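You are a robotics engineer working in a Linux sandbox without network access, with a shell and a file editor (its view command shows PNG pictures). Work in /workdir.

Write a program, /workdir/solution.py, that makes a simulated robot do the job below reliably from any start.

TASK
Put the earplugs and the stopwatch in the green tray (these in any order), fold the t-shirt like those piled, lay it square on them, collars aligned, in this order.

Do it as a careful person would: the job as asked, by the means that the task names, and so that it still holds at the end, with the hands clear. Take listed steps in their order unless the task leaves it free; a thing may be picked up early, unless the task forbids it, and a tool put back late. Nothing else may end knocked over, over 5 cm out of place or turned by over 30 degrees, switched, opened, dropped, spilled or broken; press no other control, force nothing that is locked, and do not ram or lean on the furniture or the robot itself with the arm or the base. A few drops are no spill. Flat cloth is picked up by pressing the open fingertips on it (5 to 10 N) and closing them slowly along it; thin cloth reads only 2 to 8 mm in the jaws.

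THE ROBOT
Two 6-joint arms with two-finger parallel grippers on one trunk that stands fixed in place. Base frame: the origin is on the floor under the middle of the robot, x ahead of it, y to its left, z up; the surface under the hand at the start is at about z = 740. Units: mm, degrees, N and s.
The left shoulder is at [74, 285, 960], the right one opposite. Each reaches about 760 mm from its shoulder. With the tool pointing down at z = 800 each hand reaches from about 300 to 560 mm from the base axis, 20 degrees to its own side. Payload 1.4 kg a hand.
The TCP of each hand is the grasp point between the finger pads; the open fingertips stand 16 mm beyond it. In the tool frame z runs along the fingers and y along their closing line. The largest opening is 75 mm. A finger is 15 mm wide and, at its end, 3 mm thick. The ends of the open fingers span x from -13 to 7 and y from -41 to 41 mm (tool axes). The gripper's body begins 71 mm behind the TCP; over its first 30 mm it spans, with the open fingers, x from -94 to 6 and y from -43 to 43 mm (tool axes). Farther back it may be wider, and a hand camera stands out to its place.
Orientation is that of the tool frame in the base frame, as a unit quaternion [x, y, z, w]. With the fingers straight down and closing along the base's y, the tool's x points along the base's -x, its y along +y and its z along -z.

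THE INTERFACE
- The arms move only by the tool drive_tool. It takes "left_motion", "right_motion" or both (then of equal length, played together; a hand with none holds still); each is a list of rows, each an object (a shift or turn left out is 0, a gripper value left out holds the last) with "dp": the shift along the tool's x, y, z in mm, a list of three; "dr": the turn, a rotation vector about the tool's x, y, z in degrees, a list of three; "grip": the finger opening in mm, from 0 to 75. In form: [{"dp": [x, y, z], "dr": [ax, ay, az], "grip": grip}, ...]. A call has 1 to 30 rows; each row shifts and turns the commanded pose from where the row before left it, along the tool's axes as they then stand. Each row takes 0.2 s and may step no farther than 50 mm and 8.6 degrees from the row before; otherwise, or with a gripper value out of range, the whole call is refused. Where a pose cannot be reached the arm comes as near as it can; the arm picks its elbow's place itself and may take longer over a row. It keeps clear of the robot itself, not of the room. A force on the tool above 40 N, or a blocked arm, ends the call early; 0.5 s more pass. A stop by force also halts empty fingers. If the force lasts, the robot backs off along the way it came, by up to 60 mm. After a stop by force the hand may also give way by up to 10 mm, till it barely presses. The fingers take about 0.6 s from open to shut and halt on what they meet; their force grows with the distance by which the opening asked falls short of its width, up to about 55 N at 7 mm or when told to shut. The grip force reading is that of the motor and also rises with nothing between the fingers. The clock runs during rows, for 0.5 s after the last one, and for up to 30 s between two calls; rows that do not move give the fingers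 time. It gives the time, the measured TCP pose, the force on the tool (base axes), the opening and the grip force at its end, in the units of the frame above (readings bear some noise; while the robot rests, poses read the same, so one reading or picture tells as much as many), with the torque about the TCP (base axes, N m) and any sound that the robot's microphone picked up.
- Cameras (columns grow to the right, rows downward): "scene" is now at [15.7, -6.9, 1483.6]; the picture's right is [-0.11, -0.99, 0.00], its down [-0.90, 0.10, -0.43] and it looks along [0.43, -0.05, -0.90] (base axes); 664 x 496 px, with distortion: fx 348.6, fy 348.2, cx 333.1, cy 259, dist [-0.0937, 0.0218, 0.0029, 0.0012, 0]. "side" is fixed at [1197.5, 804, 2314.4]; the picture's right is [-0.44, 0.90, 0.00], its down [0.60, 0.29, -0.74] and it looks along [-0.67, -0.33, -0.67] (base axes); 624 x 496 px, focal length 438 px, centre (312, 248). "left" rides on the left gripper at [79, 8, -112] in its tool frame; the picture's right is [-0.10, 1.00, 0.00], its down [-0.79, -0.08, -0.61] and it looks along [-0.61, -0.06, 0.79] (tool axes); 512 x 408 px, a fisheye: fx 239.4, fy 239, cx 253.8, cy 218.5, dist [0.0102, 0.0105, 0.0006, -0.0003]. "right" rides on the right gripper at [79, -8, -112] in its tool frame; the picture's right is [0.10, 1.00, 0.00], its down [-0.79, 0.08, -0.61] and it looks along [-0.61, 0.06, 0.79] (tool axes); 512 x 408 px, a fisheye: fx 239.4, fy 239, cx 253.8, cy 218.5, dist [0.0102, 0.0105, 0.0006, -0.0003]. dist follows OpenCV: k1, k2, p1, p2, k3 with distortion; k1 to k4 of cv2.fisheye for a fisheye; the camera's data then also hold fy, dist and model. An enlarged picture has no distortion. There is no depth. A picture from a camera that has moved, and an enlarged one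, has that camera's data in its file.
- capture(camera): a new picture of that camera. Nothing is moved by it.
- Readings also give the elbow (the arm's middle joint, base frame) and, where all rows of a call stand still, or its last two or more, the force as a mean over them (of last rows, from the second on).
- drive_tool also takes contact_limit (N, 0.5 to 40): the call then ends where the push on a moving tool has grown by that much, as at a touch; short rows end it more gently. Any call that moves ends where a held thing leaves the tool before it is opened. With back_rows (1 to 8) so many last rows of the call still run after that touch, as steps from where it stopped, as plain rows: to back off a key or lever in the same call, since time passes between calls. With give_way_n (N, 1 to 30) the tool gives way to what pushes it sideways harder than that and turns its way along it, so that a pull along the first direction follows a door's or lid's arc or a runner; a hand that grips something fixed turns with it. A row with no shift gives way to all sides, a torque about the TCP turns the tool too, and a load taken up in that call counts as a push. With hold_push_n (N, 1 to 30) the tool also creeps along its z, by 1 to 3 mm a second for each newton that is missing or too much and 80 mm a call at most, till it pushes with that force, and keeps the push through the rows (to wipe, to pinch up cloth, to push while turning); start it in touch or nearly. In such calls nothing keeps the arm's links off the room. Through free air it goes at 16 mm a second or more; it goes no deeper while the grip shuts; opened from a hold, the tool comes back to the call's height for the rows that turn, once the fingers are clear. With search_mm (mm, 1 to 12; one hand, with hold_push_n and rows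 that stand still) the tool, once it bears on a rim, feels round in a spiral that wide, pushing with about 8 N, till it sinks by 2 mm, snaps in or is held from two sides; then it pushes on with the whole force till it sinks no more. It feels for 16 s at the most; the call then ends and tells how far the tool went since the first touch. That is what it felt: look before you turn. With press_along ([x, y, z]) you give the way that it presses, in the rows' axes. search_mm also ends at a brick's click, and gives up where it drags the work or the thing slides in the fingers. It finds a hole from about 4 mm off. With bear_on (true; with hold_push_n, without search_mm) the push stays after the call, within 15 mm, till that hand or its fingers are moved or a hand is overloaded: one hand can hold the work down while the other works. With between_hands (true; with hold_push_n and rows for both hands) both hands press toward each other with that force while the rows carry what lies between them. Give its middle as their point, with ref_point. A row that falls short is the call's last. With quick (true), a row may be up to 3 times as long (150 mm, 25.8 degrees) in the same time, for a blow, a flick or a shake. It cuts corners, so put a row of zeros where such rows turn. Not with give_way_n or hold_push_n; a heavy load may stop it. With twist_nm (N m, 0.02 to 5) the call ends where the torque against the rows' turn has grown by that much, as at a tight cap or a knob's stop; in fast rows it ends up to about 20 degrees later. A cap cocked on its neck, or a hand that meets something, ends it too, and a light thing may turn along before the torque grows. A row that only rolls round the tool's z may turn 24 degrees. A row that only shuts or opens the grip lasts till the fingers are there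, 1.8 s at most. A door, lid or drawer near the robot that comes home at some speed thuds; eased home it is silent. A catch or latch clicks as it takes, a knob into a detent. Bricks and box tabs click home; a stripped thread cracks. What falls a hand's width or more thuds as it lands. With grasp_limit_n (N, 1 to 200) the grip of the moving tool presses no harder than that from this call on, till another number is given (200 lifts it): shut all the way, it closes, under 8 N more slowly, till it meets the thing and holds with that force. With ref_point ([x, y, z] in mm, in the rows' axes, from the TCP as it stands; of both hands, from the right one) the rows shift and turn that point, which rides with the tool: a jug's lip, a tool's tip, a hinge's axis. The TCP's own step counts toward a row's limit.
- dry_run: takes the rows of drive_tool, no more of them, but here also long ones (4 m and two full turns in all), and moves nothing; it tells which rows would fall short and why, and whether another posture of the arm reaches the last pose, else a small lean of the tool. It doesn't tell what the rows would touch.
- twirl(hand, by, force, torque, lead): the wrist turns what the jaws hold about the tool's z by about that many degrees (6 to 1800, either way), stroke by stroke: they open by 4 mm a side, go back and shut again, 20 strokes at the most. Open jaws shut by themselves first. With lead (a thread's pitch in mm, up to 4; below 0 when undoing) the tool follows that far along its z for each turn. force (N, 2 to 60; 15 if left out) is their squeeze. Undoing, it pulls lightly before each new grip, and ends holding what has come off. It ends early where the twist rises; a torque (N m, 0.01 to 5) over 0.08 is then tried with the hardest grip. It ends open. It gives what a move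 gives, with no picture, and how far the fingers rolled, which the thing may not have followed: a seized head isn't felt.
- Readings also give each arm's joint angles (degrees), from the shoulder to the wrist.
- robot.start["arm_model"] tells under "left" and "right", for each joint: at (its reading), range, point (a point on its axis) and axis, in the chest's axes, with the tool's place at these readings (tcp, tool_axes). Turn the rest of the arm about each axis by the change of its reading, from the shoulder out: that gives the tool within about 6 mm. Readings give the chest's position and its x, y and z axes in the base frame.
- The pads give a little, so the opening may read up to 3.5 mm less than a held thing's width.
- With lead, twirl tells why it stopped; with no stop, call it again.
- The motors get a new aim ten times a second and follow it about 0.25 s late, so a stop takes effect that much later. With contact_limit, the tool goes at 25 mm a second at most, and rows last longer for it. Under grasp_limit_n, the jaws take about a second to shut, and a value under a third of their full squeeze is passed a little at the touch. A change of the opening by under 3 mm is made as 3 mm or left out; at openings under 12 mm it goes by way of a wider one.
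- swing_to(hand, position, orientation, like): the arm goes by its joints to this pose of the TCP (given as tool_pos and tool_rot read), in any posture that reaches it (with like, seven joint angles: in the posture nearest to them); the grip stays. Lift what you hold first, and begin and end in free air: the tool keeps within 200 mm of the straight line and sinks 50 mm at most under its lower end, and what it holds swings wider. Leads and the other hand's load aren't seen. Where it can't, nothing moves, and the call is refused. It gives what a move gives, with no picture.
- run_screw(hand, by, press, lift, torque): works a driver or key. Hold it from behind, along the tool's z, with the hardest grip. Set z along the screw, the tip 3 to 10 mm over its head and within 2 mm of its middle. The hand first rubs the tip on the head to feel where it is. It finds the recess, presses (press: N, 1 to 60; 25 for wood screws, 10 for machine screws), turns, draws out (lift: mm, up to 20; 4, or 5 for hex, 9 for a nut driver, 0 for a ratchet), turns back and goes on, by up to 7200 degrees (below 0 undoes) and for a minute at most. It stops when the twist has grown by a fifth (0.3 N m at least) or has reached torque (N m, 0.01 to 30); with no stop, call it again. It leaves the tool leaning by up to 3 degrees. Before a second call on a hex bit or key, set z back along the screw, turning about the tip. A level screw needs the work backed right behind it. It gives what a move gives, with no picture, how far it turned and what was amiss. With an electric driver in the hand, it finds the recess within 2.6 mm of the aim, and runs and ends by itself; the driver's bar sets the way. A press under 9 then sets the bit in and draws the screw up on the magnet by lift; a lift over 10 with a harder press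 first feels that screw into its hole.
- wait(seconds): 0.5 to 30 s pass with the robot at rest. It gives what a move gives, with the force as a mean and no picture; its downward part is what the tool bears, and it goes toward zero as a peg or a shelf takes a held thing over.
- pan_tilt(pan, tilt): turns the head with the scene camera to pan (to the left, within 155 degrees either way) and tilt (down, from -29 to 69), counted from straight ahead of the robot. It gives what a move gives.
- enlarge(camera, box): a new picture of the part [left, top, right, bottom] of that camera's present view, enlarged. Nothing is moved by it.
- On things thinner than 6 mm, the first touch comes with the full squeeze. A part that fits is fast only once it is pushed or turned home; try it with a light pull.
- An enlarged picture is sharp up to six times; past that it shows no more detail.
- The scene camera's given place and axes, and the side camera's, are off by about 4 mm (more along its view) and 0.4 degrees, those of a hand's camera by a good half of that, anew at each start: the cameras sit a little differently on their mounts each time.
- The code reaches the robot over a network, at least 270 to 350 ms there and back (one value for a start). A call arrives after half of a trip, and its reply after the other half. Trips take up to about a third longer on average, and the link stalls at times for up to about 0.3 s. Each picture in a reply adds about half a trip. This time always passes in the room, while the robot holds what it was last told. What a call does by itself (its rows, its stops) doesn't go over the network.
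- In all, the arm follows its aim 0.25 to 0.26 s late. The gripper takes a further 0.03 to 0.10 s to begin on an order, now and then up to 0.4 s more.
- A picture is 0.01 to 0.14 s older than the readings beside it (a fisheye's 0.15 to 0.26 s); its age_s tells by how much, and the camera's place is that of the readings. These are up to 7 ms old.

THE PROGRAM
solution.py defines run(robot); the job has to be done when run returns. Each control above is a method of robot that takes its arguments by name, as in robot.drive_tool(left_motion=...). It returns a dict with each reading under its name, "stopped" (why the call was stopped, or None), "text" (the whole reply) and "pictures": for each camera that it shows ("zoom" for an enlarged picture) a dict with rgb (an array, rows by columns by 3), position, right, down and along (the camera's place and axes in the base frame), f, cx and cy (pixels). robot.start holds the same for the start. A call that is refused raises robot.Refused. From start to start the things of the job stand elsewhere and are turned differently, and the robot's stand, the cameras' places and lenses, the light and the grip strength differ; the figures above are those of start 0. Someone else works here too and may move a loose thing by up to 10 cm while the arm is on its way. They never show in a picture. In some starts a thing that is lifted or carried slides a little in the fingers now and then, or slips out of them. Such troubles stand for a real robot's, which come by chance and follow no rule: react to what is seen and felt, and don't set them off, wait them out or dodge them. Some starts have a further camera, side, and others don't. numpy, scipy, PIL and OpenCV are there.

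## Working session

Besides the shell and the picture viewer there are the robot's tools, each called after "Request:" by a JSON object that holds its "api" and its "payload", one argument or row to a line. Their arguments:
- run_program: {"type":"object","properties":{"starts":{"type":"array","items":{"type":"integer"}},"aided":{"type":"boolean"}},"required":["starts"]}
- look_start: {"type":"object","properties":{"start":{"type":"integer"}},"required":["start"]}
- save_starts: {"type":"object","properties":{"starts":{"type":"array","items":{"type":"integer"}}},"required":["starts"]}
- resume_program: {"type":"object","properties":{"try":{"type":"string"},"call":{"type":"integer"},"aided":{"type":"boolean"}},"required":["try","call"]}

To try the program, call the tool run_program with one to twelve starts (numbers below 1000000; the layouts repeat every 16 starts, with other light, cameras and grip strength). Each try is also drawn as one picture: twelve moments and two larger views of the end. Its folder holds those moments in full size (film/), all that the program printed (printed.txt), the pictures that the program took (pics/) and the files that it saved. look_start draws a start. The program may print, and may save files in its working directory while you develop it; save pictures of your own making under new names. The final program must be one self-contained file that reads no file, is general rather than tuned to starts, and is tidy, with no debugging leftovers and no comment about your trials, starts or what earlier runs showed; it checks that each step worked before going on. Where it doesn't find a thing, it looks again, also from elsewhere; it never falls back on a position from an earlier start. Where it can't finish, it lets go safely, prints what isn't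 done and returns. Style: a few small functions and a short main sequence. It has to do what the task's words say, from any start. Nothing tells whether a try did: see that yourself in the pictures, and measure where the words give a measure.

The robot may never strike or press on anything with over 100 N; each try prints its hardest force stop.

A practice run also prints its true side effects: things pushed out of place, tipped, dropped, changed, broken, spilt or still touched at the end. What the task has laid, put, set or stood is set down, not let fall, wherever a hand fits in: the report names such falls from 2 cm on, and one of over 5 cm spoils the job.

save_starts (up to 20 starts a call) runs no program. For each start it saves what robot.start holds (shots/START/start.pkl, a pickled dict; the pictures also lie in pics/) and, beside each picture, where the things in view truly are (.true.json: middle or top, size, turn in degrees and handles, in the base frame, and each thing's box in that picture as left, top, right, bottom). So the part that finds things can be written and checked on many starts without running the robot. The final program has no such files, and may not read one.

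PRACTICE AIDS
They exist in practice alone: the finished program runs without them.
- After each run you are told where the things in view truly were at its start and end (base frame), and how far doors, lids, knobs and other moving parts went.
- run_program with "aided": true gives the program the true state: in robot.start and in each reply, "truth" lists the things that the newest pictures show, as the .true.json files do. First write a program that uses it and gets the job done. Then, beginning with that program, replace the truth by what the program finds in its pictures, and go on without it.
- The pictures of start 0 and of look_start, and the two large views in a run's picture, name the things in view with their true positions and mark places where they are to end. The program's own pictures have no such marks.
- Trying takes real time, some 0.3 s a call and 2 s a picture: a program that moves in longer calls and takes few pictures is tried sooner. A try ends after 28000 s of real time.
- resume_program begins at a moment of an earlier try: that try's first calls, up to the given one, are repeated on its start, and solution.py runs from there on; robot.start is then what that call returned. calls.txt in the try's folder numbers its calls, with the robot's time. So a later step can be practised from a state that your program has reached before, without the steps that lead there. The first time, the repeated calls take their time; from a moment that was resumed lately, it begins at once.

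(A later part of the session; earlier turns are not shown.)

```bash
cd /workdir; ls; ls dev runs | head -150; cat dev/core.py
```

```text
dev
pics
runs
shots
solution.py
start0
view
dev:
_t.py
an1.py
an2.py
an3.py
calib.py
calib2.py
calib3.py
calib4.py
calib5.py
calib6.py
cam.py
chk.sh
comp.py
core.py
core0.py
core1.py
core2.py
core3.py
e1.py
e2.py
e3.py
e4.py
e5.py
e7.py
e8.py
fake.py
fake2.py
fake3.py
kin.py
lib.py
mont.py
piles.py
see.py
see1.py
t1.py
table.py
tops.py

runs:
002_start4
003_start0
003_start15
003_start2
003_start9
004_start0
004_start15
004_start2
004_start9
005_start0
005_start1
005_start10
005_start11
005_start12
005_start13
005_start15
005_start2
005_start3
005_start5
005_start7
005_start8
006_start0
006_start10
006_start12
006_start13
006_start14
006_start2
006_start4
006_start6
006_start7
006_start9
007_start0
007_start12
007_start13
007_start14
007_start15
007_start2
007_start3
007_start4
007_start5
007_start6
007_start7
007_start9
008_start0
008_start12
008_start13
008_start14
008_start15
008_start2
008_start3
008_start4
008_start5
008_start6
008_start7
008_start9
009_start0
009_start11
009_start12
009_start13
009_start15
009_start2
009_start3
009_start4
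009_start5
009_start6
009_start7
009_start9
import time, json, re
import numpy as np
import cv2
from scipy.spatial.transform import Rotation

HANDS = ('left', 'right')
BASE = {'left': np.array([60., 300., 960.]), 'right': np.array([60., -300., 960.])}
X, Y, UP = np.eye(3)
TIP = np.array([-3., 0., 16.])
WRIST = TIP + [44., 0., 166.3]
LOW = np.array([-140., -88., -90., -72., -86., -116.])
HIGH = np.array([140., 118., 159., 99.5, 86., 116.])
TABLE = 740.
CLOTH = 742.
STIFF = np.array([80., 80., 80., 10., 10., 10.])
PLAY = np.array([.45, 1.2, .9, 1.1, .8, .8])
OBSTACLES = []


def unit(deg):
    a = np.radians(deg)
    return np.stack([np.cos(a), np.sin(a), 0 * a], -1)


def heading(d):
    return np.degrees(np.arctan2(d[..., 1], d[..., 0]))


def turn(axis, deg=1.):
    return Rotation.from_rotvec(axis * np.asarray(deg, float)[..., None], degrees=True).as_matrix()


def rotvec(m):
    return Rotation.from_matrix(m).as_rotvec(degrees=True)


def angle(a, b):
    return np.degrees(np.arccos(((a * b).sum((-2, -1)) / 2 - .5).clip(-1, 1)))


def between(a, b, share):
    return a @ turn(rotvec(a.T @ b), share)


def tool(yaw=0, lean=0):
    return turn(UP, yaw) @ turn(Y, 180 - lean)


def inverse(hand, tip, rot):
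    m = rot.reshape(-1, 3, 3)
    w = tip - m @ WRIST - BASE[hand]
    out = unit(heading(w))
    x, z = m[:, :, 0], m[:, :, 2]
    pitch = np.arctan2(-z[:, 2], (z * out).sum(1))
    a, b = (w * out).sum(1) - 20 - 74 * np.cos(pitch), w[:, 2] + 74 * np.sin(pitch)
    span = np.hypot(a, b)
    bend = np.arccos(np.clip((span ** 2 - 264 ** 2 - 252.2 ** 2) / (2 * 264 * 252.2), -1, 1))
    shoulder = np.arctan2(a, b) - np.arctan2(252.2 * np.sin(bend), 264 + 252.2 * np.cos(bend))
    x0 = -out * np.sin(pitch)[:, None] - UP * np.cos(pitch)[:, None]
    roll = np.arctan2((np.cross(z, x0) * x).sum(1), (x0 * x).sum(1))
    sway = np.arcsin((z * np.cross(UP, out)).sum(1).clip(-1, 1))
    q = np.c_[heading(w), np.degrees(np.c_[shoulder, bend, np.pi / 2 + pitch - shoulder - bend, sway, roll])]
    return q, np.minimum(np.minimum(q - LOW, HIGH - q).min(1), (516 - span) * .4)


def solve(hand, tip, rot):
    return inverse(hand, np.asarray(tip, float), rot)[0][0]


def forward(hand, q):
    q = np.atleast_2d(q)
    out = unit(q[:, 0])
    points = [BASE[hand] + 20 * out]
    for length, slope in zip((264, 252.2, 74), np.radians(np.cumsum(q[:, 1:4], 1)).T):
        points.append(points[-1] + length * (out * np.sin(slope)[:, None] + UP * np.cos(slope)[:, None]))
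    rot = turn(UP, q[:, 0]) @ turn(Y, q[:, 1:4].sum(1)) @ turn(X, -q[:, 4]) @ turn(UP, q[:, 5])
    return points[-1] + rot @ WRIST, rot, np.stack(points, 1)


def hull(opening):
    g = opening / 2
    rings = [(16, -13, 7, g + 3.5), (-10, -34, 7, g + 8.5), (-37, -55, 7, g + 12.5), (-59, -94, 7, 62), (-85, -94, 7, 43), (-109, -90, 15, 32), (-174, -76, -12, 32)]
    body = [(x, y, z) for z, near, far, half in rings for x in (near, far) for y in (-half, half)]
    camera = [(x, y, z) for x in (66, 98) for y in (-16, 16) for z in (-130, -98)]
    return np.array(body + camera + [(35, 0, -112)]) - TIP


def clearance(tip, rot, opening=45, deep=0):
    """Least distance (mm) of the hand from the robot's plate, the table and known things."""
    x, y, z = np.moveaxis(rot.reshape(-1, 3, 3) @ hull(opening).T + np.reshape(tip, (-1, 3, 1)), 1, 0)
    room = np.maximum(np.maximum(x - 164, np.abs(y) - 440), z - deep - 867).min(1)
    x, y, z = x[:, 8:], y[:, 8:], z[:, 8:]
    room = np.minimum(room, z.min(1) - TABLE)
    for centre, half, top in OBSTACLES:
        room = np.minimum(room, np.maximum(np.maximum(np.abs(x - centre[0]) - half[0], np.abs(y - centre[1]) - half[1]), z - top).min(1))
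    return room


def pick(hand, tip, rots, cost, margin=6, quiet=False, other=None, opening=45, deep=0):
    q, room = inverse(hand, tip, rots)
    short = np.maximum(margin - room, 0) + np.maximum(6 - clearance(tip, rots, opening, deep), 0)
    if other is not None:
        cost = cost + 3 * np.maximum(65 - apart(**{hand: q, HANDS[hand == 'left']: other}), 0)
    i = int(np.argmin(20 * short + cost))
    if short[i] > 3 and not quiet:
        print('SHORT', hand, np.round(tip), round(short[i], 1))
    return rots[i]


def level(hand, tip, yaw, lean=0, twist=2., either=True, **kw):
    """Posture with both fingertips equally high and the elbow well bent, as near as can be to tool(yaw, lean)."""
    off, leans = (g.ravel() for g in np.meshgrid(np.arange(-180, 180, 4.), np.arange(-60, 61, 2.)))
    rots = tool(yaw + off, leans)
    q = inverse(hand, tip, rots)[0]
    off = np.abs((off + 90) % 180 - 90 if either else off)
    return pick(hand, tip, rots, np.hypot(twist * off, leans - lean) + .05 * np.abs(q[:, 5]) + 1.5 * np.maximum(55 - q[:, 2], 0), deep=28, **kw)


_g = np.random.default_rng(0).normal(size=(2500, 3))
_g *= (120 * np.linspace(0, 1, len(_g)) ** .7 / np.linalg.norm(_g, axis=1))[:, None]
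NEAR = [turn(_g), turn(_g[::5], .2), turn(_g[::5], .05)]


def near(hand, tip, like, **kw):
    """Posture that reaches tip and is least turned from like."""
    best = like
    for i, turns in enumerate(NEAR):
        rots = turns @ best
        best = pick(hand, tip, rots, angle(rots, like), quiet=i < 2, **kw)
    return best


def tell(m):
    z = m[:, 2]
    return 'y%.0f l%.0f t%.0f' % (np.degrees(np.arctan2(-m[0, 1], m[1, 1])), np.degrees(np.arccos(-z[2].clip(-1, 1))), heading(z))


def jacobian(hand, q):
    tips = forward(hand, q + np.r_[np.zeros((1, 6)), np.eye(6) * .01])[0]
    return (tips[1:] - tips[0]).T / np.radians(.01) / 1000


def pressing(hand, q, force):
    """Joint aim with which the soft arm presses down at q with this force."""
    return q + np.degrees(-force * jacobian(hand, q)[2] / STIFF)


PARK = {'left': (np.array([250., 550, 930]), tool(50)), 'right': (np.array([220., -620, 930]), tool(-60))}
LOG = []


class Arms:
    def __init__(self, robot):
        self.robot, self.last = robot, robot.start
        self.aim = {h: solve(h, *self.pose(h)) for h in HANDS}

    def pose(self, h):
        rot = Rotation.from_quat(self.last[h + '_tool_rot']).as_matrix()
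        return self.last[h + '_tool_pos'] + rot @ TIP, rot

    def goal(self, h):
        tip, rot, _ = forward(h, self.aim[h])
        return tip[0], rot[0]

    def joints(self, h):
        return solve(h, *self.pose(h))

    def steered(self, h, q):
        """Joint aim that brings the sticky joints from where they are to q."""
        now = self.joints(h)
        lag, way = self.aim[h] - now, np.sign(q - now)
        return np.where(np.abs(q - now) < .1, self.aim[h], q + np.where(way * lag > .5 * PLAY, lag, way * PLAY))

    def travel(self, goals, **more):
        """Moves the hands to their joint aims in the order that keeps the arms farthest apart."""
        def room(order):
            at, least = dict(self.aim), 70
            for step in order:
                least = min(least, apart(**{h: np.linspace(at[h], step.get(h, at[h]), 12) for h in HANDS}).min())
                at.update(step)
            return least
        singly = [{h: q} for h, q in goals.items()]
        order = max([goals], singly, singly[::-1], key=room)
        if room(order) < 50: print('travel', round(room(order)), end=' ')
        return self.go(*[{**step, **more} for step in order], {'rows': 1}, tag='travel')

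    def gap(self, h):
        return self.last[h + '_finger_gap']

    def swing(self, h, tip, rot):
        self.last = self.robot.swing_to(hand=h, position=(tip - rot @ TIP).tolist(), orientation=Rotation.from_matrix(rot).as_quat().tolist())
        self.aim[h] = solve(h, tip, rot)

    def rows(self, station, hands):
        """The rows that lead from the present aims to the station's, which become the aims."""
        n = station.get('rows', 1)
        for h in hands:
            tips, rots, _ = forward(h, np.linspace(self.aim[h], station.get(h, self.aim[h]), 9))
            shift = np.linalg.norm(np.diff(tips, axis=0), axis=1).max() / station.get('step', 44)
            n = max(n, int(np.ceil(8 * max(shift, angle(rots[:-1], rots[1:]).max() / 8.2))))
        rows = {}
        for h in hands:
            tips, rots, _ = forward(h, np.linspace(self.aim[h], station.get(h, self.aim[h]), n + 1))
            steps = zip(np.diff(tips - rots @ TIP, axis=0), rots, rots[1:])
            rows[h] = [{'dp': (a.T @ dp).tolist(), 'dr': rotvec(a.T @ b).tolist()} for dp, a, b in steps]
            if 'grip' in station and h in station:
                rows[h][0]['grip'] = float(station['grip'])
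            self.aim[h] = station.get(h, self.aim[h])
        return [{h: rows[h][i] for h in hands} for i in range(n)]

    def go(self, *stations, tag='', **options):
        """Each station maps hands to joint aims; it may also hold 'grip', 'step' (mm a row) and 'rows'."""
        hands = [h for h in HANDS if any(h in s for s in stations)]
        rows = [(i, row) for i, s in enumerate(stations) for row in self.rows(s, hands)]
        for k in range(0, len(rows), 30):
            part = rows[k:k + 30]
            self.last = self.robot.drive_tool(**{h + '_motion': [row[h] for _, row in part] for h in hands}, **options)
            short = re.search(r'out of reach.*?row (\d+)', self.last['text'])
            if self.last['stopped'] or short:
                print('STOP', tag, self.last['stopped'], [l[:5] + l[-110:] for l in self.last['text'].split('\n') if 'out of reach' in l])
                self.aim.update({h: self.joints(h) for h in hands})
                rest = stations[part[min(int(short[1]), len(part)) - 1][0] + 1:] if short else ()
                if any(h in s for s in rest for h in HANDS):
                    self.go(*rest, tag=tag, **options)
                return False
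        for h in hands:
            LOG.append(dict(tag=tag, h=h, t=self.last['time_s'], wall=time.time(), aim=self.aim[h].tolist(), q=self.joints(h).tolist(), F=self.last[h + '_force'], gap=self.gap(h)))
        json.dump(LOG, open('log.json', 'w'))
        return True


def project(pic, points):
    d = np.asarray(points, float) - pic['position']
    x, y, z = d @ pic['right'], d @ pic['down'], d @ pic['along']
    k = pic.get('dist')
    if pic.get('model') == 'fisheye':
        r = np.hypot(x, y) + 1e-9
        t = np.arctan2(r, z)
        s = t * (1 + k[0] * t ** 2 + k[1] * t ** 4 + k[2] * t ** 6 + k[3] * t ** 8) / r
        u, v = x * s, y * s
    else:
        u, v = x / z, y / z
        if k is not None:
            r2 = u * u + v * v
            s = 1 + k[0] * r2 + k[1] * r2 ** 2 + k[4] * r2 ** 3
            u, v = u * s + 2 * k[2] * u * v + k[3] * (r2 + 2 * u * u), v * s + k[2] * (r2 + 2 * v * v) + 2 * k[3] * u * v
    return np.stack([pic['f'] * u + pic['cx'], pic.get('fy', pic['f']) * v + pic['cy']], -1)


def zoom(robot, pic, name, lo, hi):
    pts = np.array([[x, y, z] for x in (lo[0], hi[0]) for y in (lo[1], hi[1]) for z in (lo[2], hi[2])])
    uv = project(pic, pts); h, w = pic['rgb'].shape[:2]
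    a = np.clip(uv.min(0), 0, [w, h]); b = np.clip(uv.max(0), 0, [w, h])
    return robot.enlarge(camera=name, box=[int(a[0]), int(a[1]), int(b[0]), int(b[1])])['pictures']['zoom']


def plan_view(pic, z, centre, half, res=1.):
    """The picture laid on the level z: colours and base-frame xy of a square grid."""
    g = np.arange(-half, half, res)
    xy = np.stack(np.meshgrid(centre[0] - g, centre[1] - g, indexing='ij'), -1)
    uv = project(pic, np.dstack([xy, np.full(xy.shape[:2], z)])).astype(np.float32)
    return cv2.remap(cv2.GaussianBlur(pic['rgb'], (0, 0), .7), uv[..., 0], uv[..., 1], cv2.INTER_LINEAR).astype(np.float32), xy


def blue(rgb):
    r, g, b = np.moveaxis(rgb, -1, 0)
    return cv2.morphologyEx((((b - r) / (b + r + 12) > .2) & (b > g)).astype(np.uint8), cv2.MORPH_OPEN, np.ones((3, 3))) > 0


def extreme(points, direction, depth=2.5):
    d = points @ direction[:2]
    return points[d > d.max() - depth].mean(0)


def truth_of(r, name):
    things = r['truth']['things'] if isinstance(r['truth'], dict) else r['truth']
    return sorted([t for t in things if t['name'] == name], key=lambda t: -t['centre'][2])[0]


def shirt_frame(r):
    c = np.array(truth_of(r, 'blue t-shirt')['own_corners'])
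    o = (c[0] + c[1]) / 2
    v = (c[1] - c[0]) * [1, 1, 0]; v /= np.linalg.norm(v)
    u = np.cross(v, UP)
    return lambda a, b, z=0: o + u * a + v * b + UP * z


PANS = [-6.4, 8.4, -4.6, 3.4, -3.8, -7.3, 1.7, 8.2, 16.3, 11.7, 4.4, 1.9, -2.1, -4.3, -9.1, -2.3]


BALLS = np.array([(-44, 0, -130), (-44, 0, -90), (-70, 25, -70), (-70, -25, -70), (-15, 25, -70), (-15, -25, -70), (-15, 20, -25), (-15, -20, -25), (-3, 20, 5), (-3, -20, 5), (82, 0, -115), (40, 0, -113)]) - TIP
RADII = np.array([40] * 5 + [45] + [40] * 8 + [28] * 4 + [22, 22, 12, 12, 24, 10])


def apart(left, right):
    def balls(h, q):
        t, r, p = forward(h, q); f = np.linspace(0, 1, 6)[:-1, None]
        return np.concatenate([p[:, :1] + (p[:, 1:2] - p[:, :1]) * f, p[:, 1:2] + (p[:, 2:3] - p[:, 1:2]) * f, p[:, 2:], t[:, None] + BALLS @ r.transpose(0, 2, 1)], 1).astype(np.float32)
    a, b = balls('left', left), balls('right', right)
    d2 = (a * a).sum(-1)[:, :, None] + (b * b).sum(-1)[:, None] - 2 * a @ b.transpose(0, 2, 1)
    return (np.sqrt(d2.clip(0)) - RADII[:, None] - RADII).min((1, 2))
```

```bash
cd /workdir; cat dev/see.py; cat dev/e8.py
```

```text
from scipy.ndimage import map_coordinates
from scipy.optimize import least_squares

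GRID = np.stack(np.meshgrid(np.arange(140., 860, 1.5), np.arange(-700., 700, 1.5), indexing='ij'), -1)


def plan(pic, z):
    """The picture's colours at the places of GRID on the level z."""
    uv = project(pic, np.dstack([GRID, np.full(GRID.shape[:2], z)])).astype(np.float32)
    return cv2.remap(cv2.GaussianBlur(pic['rgb'], (0, 0), .6), uv[..., 0], uv[..., 1], cv2.INTER_LINEAR).astype(np.float32)


def patches(mask, least=0):
    n, label, stats, _ = cv2.connectedComponentsWithStats(mask.astype(np.uint8), connectivity=4)
    return [label == i for i in np.argsort(-stats[:, 4]) if i and stats[i, 4] * 2.25 >= least]


def filled(mask):
    from scipy.ndimage import binary_fill_holes
    return binary_fill_holes(mask)


def disc(radius):
    return cv2.getStructuringElement(cv2.MORPH_ELLIPSE, (2 * radius + 1,) * 2)


def shirt_mask(pic):
    return filled(cv2.morphologyEx(patches(blue(plan(pic, 744)))[0].astype(np.uint8), cv2.MORPH_CLOSE, disc(4)))


def rays(pic, uv):
    p = (uv - [pic['cx'], pic['cy']]) / [pic['f'], pic['fy']]
    seen = t = np.linalg.norm(p, axis=1) + 1e-9
    for _ in range(6):
        t = seen / np.polyval(np.r_[pic['dist'][::-1], 1], t * t)
    return np.c_[p * (np.sin(t) / seen)[:, None], np.cos(t)] @ np.array([pic['right'], pic['down'], pic['along']])


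def hand_error(pic, tip, mask):
    """Shift and turn of the true hand against its reading, from the shirt's outline in the hand's picture."""
    rgb = cv2.GaussianBlur(pic['rgb'], (0, 0), .8).astype(np.float32)
    cloth = cv2.morphologyEx(blue(rgb).astype(np.uint8), cv2.MORPH_CLOSE, disc(6))
    red = rgb[..., 0]
    bare = (cloth == 0) & (red > .5 * np.percentile(red[cloth == 0], 85))
    rim = (cloth > cv2.erode(cloth, disc(1))) & (cv2.dilate(bare.astype(np.uint8), disc(3)) > 0)
    d = rays(pic, np.argwhere(rim)[:, ::-1].astype(float))
    m = mask.astype(np.uint8)
    field = 1.5 * cv2.GaussianBlur(cv2.distanceTransform(1 - m, cv2.DIST_L2, 5) - cv2.distanceTransform(m, cv2.DIST_L2, 5), (0, 0), 1).astype(float)

    def landing(e):
        r = turn(e[3:])
        eye, ray = tip + e[:3] + r @ (pic['position'] - tip), d @ r.T
        far = (744 - eye[2]) / np.minimum(ray[:, 2], -.05)
        p = eye[:2] + far[:, None] * ray[:, :2]
        return p, map_coordinates(field, ((p - GRID[0, 0]) / 1.5).T, order=1, mode='nearest'), far

    p, off, far = landing(np.zeros(6))
    keep = (far < 520) & (d[:, 2] < -.3) & (p[:, 0] > 150) & (np.abs(off) < 15 + .12 * far)
    d, weight = d[keep], 240 * np.sqrt(-d[keep, 2]) / far[keep]
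    if len(d) < 60:
        return None
    e, spread = np.zeros(6), np.array([7, 7, 6, 3, 3, 3])
    for scale in (12, 8, 5, 3, 2, 2, 1.5, 1.5, 1.5):
        miss = landing(e)[1] * weight
        slope = np.stack([landing(e + step)[1] * weight - miss for step in np.eye(6) * .2], 1) / .2
        trust = .1 / (scale ** 2 + miss ** 2) / (1 + (miss / scale / 3) ** 2)
        info = slope.T * trust @ slope + np.diag(1. / spread ** 2)
        e = e - np.linalg.solve(info, slope.T @ (trust * miss) + e / spread ** 2)
    return e, len(d), (np.abs(landing(e)[1] * weight) < 2).mean(), np.sqrt(np.diag(np.linalg.inv(info))), landing(e)[0]


SIDES = {'left': 1, 'right': -1}


def at_z(p, z=CLOTH):
    return np.array([p[0], p[1], z])


def look(robot, pic):
    blues = patches(blue(plan(zoom(robot, pic, 'scene', (170, -400, 740), (790, 420, 740)), 744)) & ~PILE[0])
    return filled(cv2.morphologyEx(blues[0].astype(np.uint8), cv2.MORPH_CLOSE, disc(4)))


PILE = [None]


def flat_frame(mask):
    pts = GRID[mask]
    v = Y
    for _ in range(3):
        u = np.cross(v, UP)
        left, right = (extreme(pts, .26 * u + s * v) for s in (1, -1))
        v = unit(heading(left - right))
    u = np.cross(v, UP)
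    return at_z((left + right) / 2) - 386 * u, u, v


def edge(mask, u, v, lo=.06, hi=.88):
    """Line fitted to the outline on the side v: a point, its direction and the worst stray."""
    pts = GRID[mask]
    a, b = pts @ u[:2], pts @ v[:2]
    cuts = a.min() + np.linspace(lo, hi, 30) * np.ptp(a)
    side = np.array([b[np.abs(a - c) < 2].max() for c in cuts])
    k = np.polyfit(cuts, side, 1)
    d = u + k[0] * v
    return at_z(u * cuts.mean() + v * side.mean()), d / np.linalg.norm(d), np.abs(side - np.polyval(k, cuts)).max()


def rim(mask, u, v, along):
    """The outline's point on the side v, that far along u."""
    pts = GRID[mask]
    off = np.abs(pts @ u[:2] - along)
    return at_z(u * along + v * (pts[off < off.min() + 6] @ v[:2]).max())


def with_hem(mask, o, u):
    """The outline carried on behind the robot's plate, down to the hem."""
    v = np.cross(UP, u)
    a, b = (GRID - o[:2]) @ u[:2], GRID @ v[:2]
    band = mask & (a > 30) & (a < 40)
    return mask & (a > 30) | (a > 0) & (a <= 30) & (b > b[band].min()) & (b < b[band].max())


def box(mask, u):
    """Middle, direction, length and width of a folded shape that lies roughly along u."""
    for _ in range(2):
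        v = np.cross(UP, u)
        (pl, ul, sl), (pr, ur, sr) = edge(mask, u, v, .1, .85), edge(mask, u, -v, .1, .85)
        u = unit(heading(ul + ur))
    v = np.cross(UP, u)
    along = GRID[mask] @ u[:2]
    print('box', round(heading(u)), 'w', round((pl - pr) @ v), 'l', round(np.ptp(along)), 'taper', round(heading(ul) - heading(ur), 1), 'stray', round(sl), round(sr))
    return at_z(u * (along.max() + along.min()) / 2 + v * ((pl + pr) @ v) / 2), u, np.ptp(along), (pl - pr) @ v


def postures(tips, likes, **kw):
    """Joint angles for each hand's tip, turned as little as can be from its liked posture."""
    q = {}
    for h in 2 * sorted(tips, reverse=True):
        if h not in q or len(q) == 2 and apart(**q)[0] < 60:
            q[h] = solve(h, tips[h], near(h, tips[h], likes[h], other=q.get(HANDS[h == 'left']), **kw))
    return q


def path(a, tips, ends=None, step=35, opening=10):
    """Stations that lead each hand's fingertips along its points, turning evenly to the end posture."""
    rot = lambda h, q: forward(h, q)[1][0]
    q, lead, stations = {h: a.joints(h) for h in tips}, dict.fromkeys(tips, 0), []
    end = postures({h: p[-1] for h, p in tips.items()}, {h: (ends or {}).get(h, rot(h, q[h])) for h in tips}, opening=opening)
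    n = len(next(iter(tips.values())))
    for i in range(n):
        was, q = q, postures({h: tips[h][i] for h in tips}, {h: between(rot(h, q[h]), rot(h, end[h]), 1 / (n - i)) for h in tips}, opening=opening)
        lead = {h: np.clip(lead[h] + 2 * (q[h] - was[h]), -PLAY, PLAY) for h in tips}
        stations.append({'step': step, **{h: q[h] + lead[h] for h in tips}})
        if len(tips) == 2 and apart(**q)[0] < 50: print('apart', i, round(apart(**q)[0]), end=' ')
        for h in tips:
            if angle(rot(h, was[h]), rot(h, q[h])) > 45: print('JUMP', h, i, round(angle(rot(h, was[h]), rot(h, q[h]))), end=' ')
    return stations


def register(robot, a, h, mask):
    r = hand_error(robot.capture(camera=h)['pictures'][h], a.pose(h)[0], mask)
    if r is None or r[2] < .6:
        print('REG', r and round(r[2], 2), end=' ')
    return r[0] if r and r[2] > .4 else np.zeros(6)


def leaning(yaw, lean, toward):
    return turn(np.cross(unit(toward), UP), lean) @ tool(yaw)


def stances(spots, yaws, leans={}, **kw):
    rots, other = {}, None
    for h in [*spots, *spots]:
        rots[h] = level(h, spots[h], yaws[h], leans.get(h, 0), other=other, twist=3, **kw)
        other = solve(h, spots[h], rots[h])
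    return rots


def pinch(robot, a, mask, spots, rots, opening, force=7):
    hands = list(spots)
    high = postures({h: spots[h] + UP * 90 for h in hands}, rots)
    if len(hands) == 2:
        least = apart(**{h: solve(h, spots[h], rots[h]) for h in hands})[0]
        if least < 60: print('stance apart', round(least), end=' ')
    a.travel(high, grip=opening)
    err = {h: register(robot, a, h, mask) for h in hands}
    touch = {h: spots[h] - err[h][:3] + UP * (1 + 9 * np.hypot(*rots[h][:2, 2])) for h in hands}
    for h in hands:
        fixed = turn(-.7 * err[h][3:]) @ rots[h]
        rots[h] = near(h, touch[h], fixed, opening=opening, deep=28, margin=3)
    above = lambda h, z: solve(h, touch[h] + UP * z, rots[h])
    a.go({**{h: above(h, 20) for h in hands}, 'step': 30}, tag='hover')
    a.go({**{h: a.steered(h, above(h, 12)) for h in hands}, 'rows': 2}, tag='low')
    low = {h: (a.pose(h)[0] - touch[h]).round() for h in hands}
    land = {h: a.steered(h, above(h, min(-1, low[h][2] - 4))) for h in hands}
    a.go({**land, 'rows': 2}, {**{h: land[h] + pressing(h, above(h, 0), force) - above(h, 0) for h in hands}, 'rows': 2}, tag='press')
    for h in hands:
        print(h[0], tell(rots[h]), 'e', *err[h][:3].round().astype(int), 'at', *(a.pose(h)[0] - touch[h]).round().astype(int), 'F', round(a.last[h + '_force'][2]), end=' | ')
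        robot.capture(camera=h)
    a.go(*[{**{h: a.aim[h] + [0, 0, 0, 0, 0, .3 * (-1) ** i] for h in hands}, 'grip': g} for i, g in enumerate([*np.linspace(opening, 13, 6)[1:], 0, 0, 0])], tag='close')
    print('gap', *[a.gap(h) for h in hands])
    return {h: err[h][:3] for h in hands}


def release(robot, a, tips, opening=35, away={}):
    hands = list(tips)
    print('end', *[' '.join(map(str, (tell(a.pose(h)[1]), *(a.pose(h)[0] - tips[h][-1]).round().astype(int), a.gap(h), '|'))) for h in hands])
    poses = {h: a.pose(h) for h in hands}
    a.go({**{h: a.aim[h] + [0, 0, 0, 0, 0, .5] for h in hands}, 'grip': opening, 'rows': 3},
         *path(a, {h: [p + UP * 20 + away.get(h, 0) * .6, p + away.get(h, 0) + UP * 90] for h, (p, r) in poses.items()}, opening=opening), tag='away')
    a.travel({h: solve(h, *PARK[h]) for h in hands})


def arc(start, end, height, n=8):
    t = np.radians(np.linspace(0, 180, n + 1)[1:])[:, None]
    return start + (end - start) * (1 - np.cos(t)) / 2 + UP * height * np.sin(t)


def fold_side(robot, a, mask, o, u, own, line, P):
    s, other = SIDES[own], HANDS[own == 'left']
    w = s * np.cross(UP, u)
    opening, bite = 42, 24
    outs = {own: unit(heading(w) + 28 * s), other: unit(heading(w) - 50 * s)}
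    cuff = at_z(extreme(GRID[mask], .26 * u + w)) + s * np.cross(UP, outs[own]) * 24
    spots = {own: cuff - outs[own] * (bite - opening / 2), other: rim(mask, u, w, o @ u + 68) - w * P['in']}
    rots = stances(spots, {h: heading(outs[h]) - 90 for h in spots})
    err = pinch(robot, a, with_hem(mask, o, u), spots, rots, opening)
    tips = {}
    for h, spot in spots.items():
        held = spot - outs[h] * opening / 2
        d = held @ w - line
        tips[h] = arc(spot, held - w * (2 * d - 5) + u * (4 if h == own else -4) + UP * 16, P['high'] * d - 9 if h == own else 35) - err[h]
    a.go(*path(a, tips, {own: turn(UP, -45 * s) @ a.pose(own)[1], other: turn(UP, -P['yaw'] * s) @ a.pose(other)[1]}), tag='side')
    release(robot, a, tips)


def fold_hem(robot, a, mask, pic, P):
    c, u, length, width = box(mask, X)
    v = np.cross(UP, u)
    o = c + u * (length / 2 - 510)
    opening = 44
    outs = {h: unit(heading(u) + s * P['hem']) for h, s in SIDES.items()}
    yaws = {h: heading(u) + s * (P['hem'] - 90) for h, s in SIDES.items()}
    inner = {h: rim(mask, u, s * v, o @ u + 34) - s * v * 25 for h, s in SIDES.items()}
    spots = {h: inner[h] + outs[h] * opening / 2 for h in HANDS}
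    err = pinch(robot, a, with_hem(mask, o, u), spots, stances(spots, yaws, either=False), opening)
    mid, half = (inner['left'] + inner['right']) / 2, (inner['left'] - inner['right']) @ v / 2 + 6
    tips = lambda way: {h: np.array([p + s * v * half for p in way]) - err[h] for h, s in SIDES.items()}
    top = mid + u * (240 - mid[0])
    a.go(*path(a, tips([mid + UP * 20] + [mid + (top - mid) * f + UP * P['lift'] * f for f in (.3, .55, .8, 1)]), {h: turn(UP, s * P['hyaw'] / 2) @ a.pose(h)[1] for h, s in SIDES.items()}, 40), tag='lift')
    seen = GRID[look(robot, pic)]
    seen = seen[np.abs((seen - mid[:2]) @ v[:2]) < 75]
    far = (seen @ u[:2]).max()
    end = mid + u * (far - 13 - 34 - mid @ u)
    print('far', round(far), 'top', *[tell(a.pose(h)[1]) for h in HANDS], end=' ')
    way = [end + u * 219 * x + UP * z for x, z in ((-1.1, 215), (-.9, 190), (-.65, 155), (-.4, 108), (-.18, 60), (0, 22))]
    ends = {h: tool(yaws[h] + s * P['hyaw']) for h, s in SIDES.items()}
    a.go(*path(a, tips(way), ends, 35), tag='hem')
    release(robot, a, tips(way))


def move_packet(robot, a, mask, u, goal, to, flip, yaws, leans, mids, ends, P):
    c, u, length, width = box(mask, u)
    v = np.cross(UP, u)
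    opening = 50
    yaws = {h: heading(u) + yaws[h] for h in HANDS}
    outs = {h: unit(yaws[h] + 90) * np.sign(unit(yaws[h] + 90) @ (u + s * v * .8)) for h, s in SIDES.items()}
    inner = {h: rim(mask, v, u, c @ v + s * (width / 2 - P['side'])) - u * P['bite'] for h, s in SIDES.items()}
    spots = {h: inner[h] + outs[h] * opening / 2 for h in HANDS}
    err = pinch(robot, a, mask, spots, stances(spots, yaws, leans, either=False), opening)
    mid, half = (inner['left'] + inner['right']) / 2, (inner['left'] - inner['right']) @ v / 2 + P['taut']
    hang = (mid - c) @ u + length / 2
    end = goal + to * (hang - length / 2)
    swing = (heading(to) - heading(u) - 180 * flip + 180) % 360 - 180
    last = unit(heading(v) + swing)
    def tips(way):
        out = {h: np.array([p + s * w * half for p, w in way]) for h, s in SIDES.items()}
        for i, p in enumerate(out['left']):
            back = to * max(0, np.linalg.norm((p - BASE['left'])[:2]) - 752) / .45
            out['left'][i] -= back; out['right'][i] -= back
        return {h: out[h] - err[h] for h in HANDS}
    up = [(mid - u * hang * x + UP * (hang * z + 20), v) for x, z in ((0, 0), (.12, .3), (.3, .58), (.5, .82), (.6, 1.05))]
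    start = end - to * (hang + 4) + UP * (hang + 25)
    start += to * max(0, 188 + half * abs(last[0]) - start[0]) * (not flip)
    over = [(up[-1][0] + (start - up[-1][0]) * f + UP * 25 * (f < 1), unit(heading(v) + swing * f)) for f in (.2, .4, .6, .8, 1)]
    down = [(end - to * hang * x + UP * (hang * z + 20), last) for x, z in ((.93, .88), (.76, .76), (.56, .6), (.36, .41), (.17, .2), (0, 0))]
    a.go(*path(a, tips(up), None, 40), tag='lift')
    robot.enlarge(camera='scene', box=[200, 40, 470, 320])
    a.go(*path(a, tips(over), mids, 40), {'rows': 1}, tag='carry')
    print('over', *[' '.join(map(str, (tell(a.pose(h)[1]), *(a.pose(h)[0] - tips(over)[h][-1]).round().astype(int), a.gap(h), '|'))) for h in HANDS], end=' ')
    robot.enlarge(camera='scene', box=[200, 40, 470, 320] if flip else [380, 20, 660, 320])
    a.go(*path(a, tips(down), ends, 30), tag='lay')
    release(robot, a, tips(down), 32, {h: to * 25 for h in HANDS})


def run(robot):
    a = Arms(robot)
    k = PANS.index(robot.start['head pan, tilt'][0])
    pile = truth_of(robot.start, 'folded blue t-shirt')
    pu = unit(pile['yaw'] + 90)
    d = GRID - pile['centre'][:2]
    PILE[0] = (np.abs(d @ pu[:2]) < 150) & (d @ np.cross(UP, pu)[:2] < 112)
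    OBSTACLES.append((np.array(pile['centre'][:2]), np.array([130, 120]), 785))
    i = [0, 4, 9, 2, 7, 3, 13, 12, 6, 5, 15, 11].index(k)
    P = {'in': (7, 3, 11)[i % 3], 'high': (.5, .65)[i // 3 % 2], 'yaw': (0, -40)[i // 6],
         'hem': (90, 125, 125, 105)[i % 4], 'hyaw': (0, 0, 50, 50)[i % 4], 'lift': (260, 300)[i // 4 % 2],
         'dl': (10, 45)[(i + i // 4) % 2], 'dr': (0, -20)[i // 2 % 2], 'd3': (35, 50)[i // 3 % 2], 'side': 26, 'bite': (28, 33)[i // 6], 'taut': 6}
    if k in (5, 11):
        P.update(hem=(170, 140)[k == 5], hyaw=0)
    print(*[f'{k}={v}' for k, v in P.items()])
    for h in HANDS:
        a.swing(h, *PARK[h])
    robot.pan_tilt(pan=0, tilt=62)
    pic = robot.capture(camera='scene')['pictures']['scene']
    mask = look(robot, pic)
    o, u, v = flat_frame(mask)
    yc = o[1] + 9
    fold_side(robot, a, mask, o, u, 'left', o @ v + 106, P)
    mask = look(robot, pic)
    p, d, stray = edge(mask, u, v)
    print('edge', round((p - o) @ v), round(heading(d) - heading(u), 1), round(stray))
    fold_side(robot, a, mask, o, u, 'right', -(o @ v - 106), P)
    fold_hem(robot, a, look(robot, pic), pic, P)
    move_packet(robot, a, look(robot, pic), u, np.array([400, min(30, yc + 65) + 98, CLOTH]), -Y, True, {'left': -90 + P['dl'], 'right': 90 - P['dr']}, {},
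                *[{'left': leaning(-45, 35, -65), 'right': leaning(110, 42, 70)}] * 2, P)
    yaw = heading(pu)
    move_packet(robot, a, look(robot, pic), -Y, at_z(pile['centre'], 783), pu, False, {'left': 0, 'right': 90 - P['d3']}, {'left': 40, 'right': 20},
                {'left': leaning(-15, 45, -85), 'right': leaning(10, 15, 20)}, {'left': leaning(yaw - 10, 45, -70), 'right': leaning(yaw + 80 - P['d3'], 25, 70)}, P)
    c = np.array(pile['centre'])
    zoom(robot, pic, 'scene', c - [170, 170, 30], c + [170, 170, 30])
```

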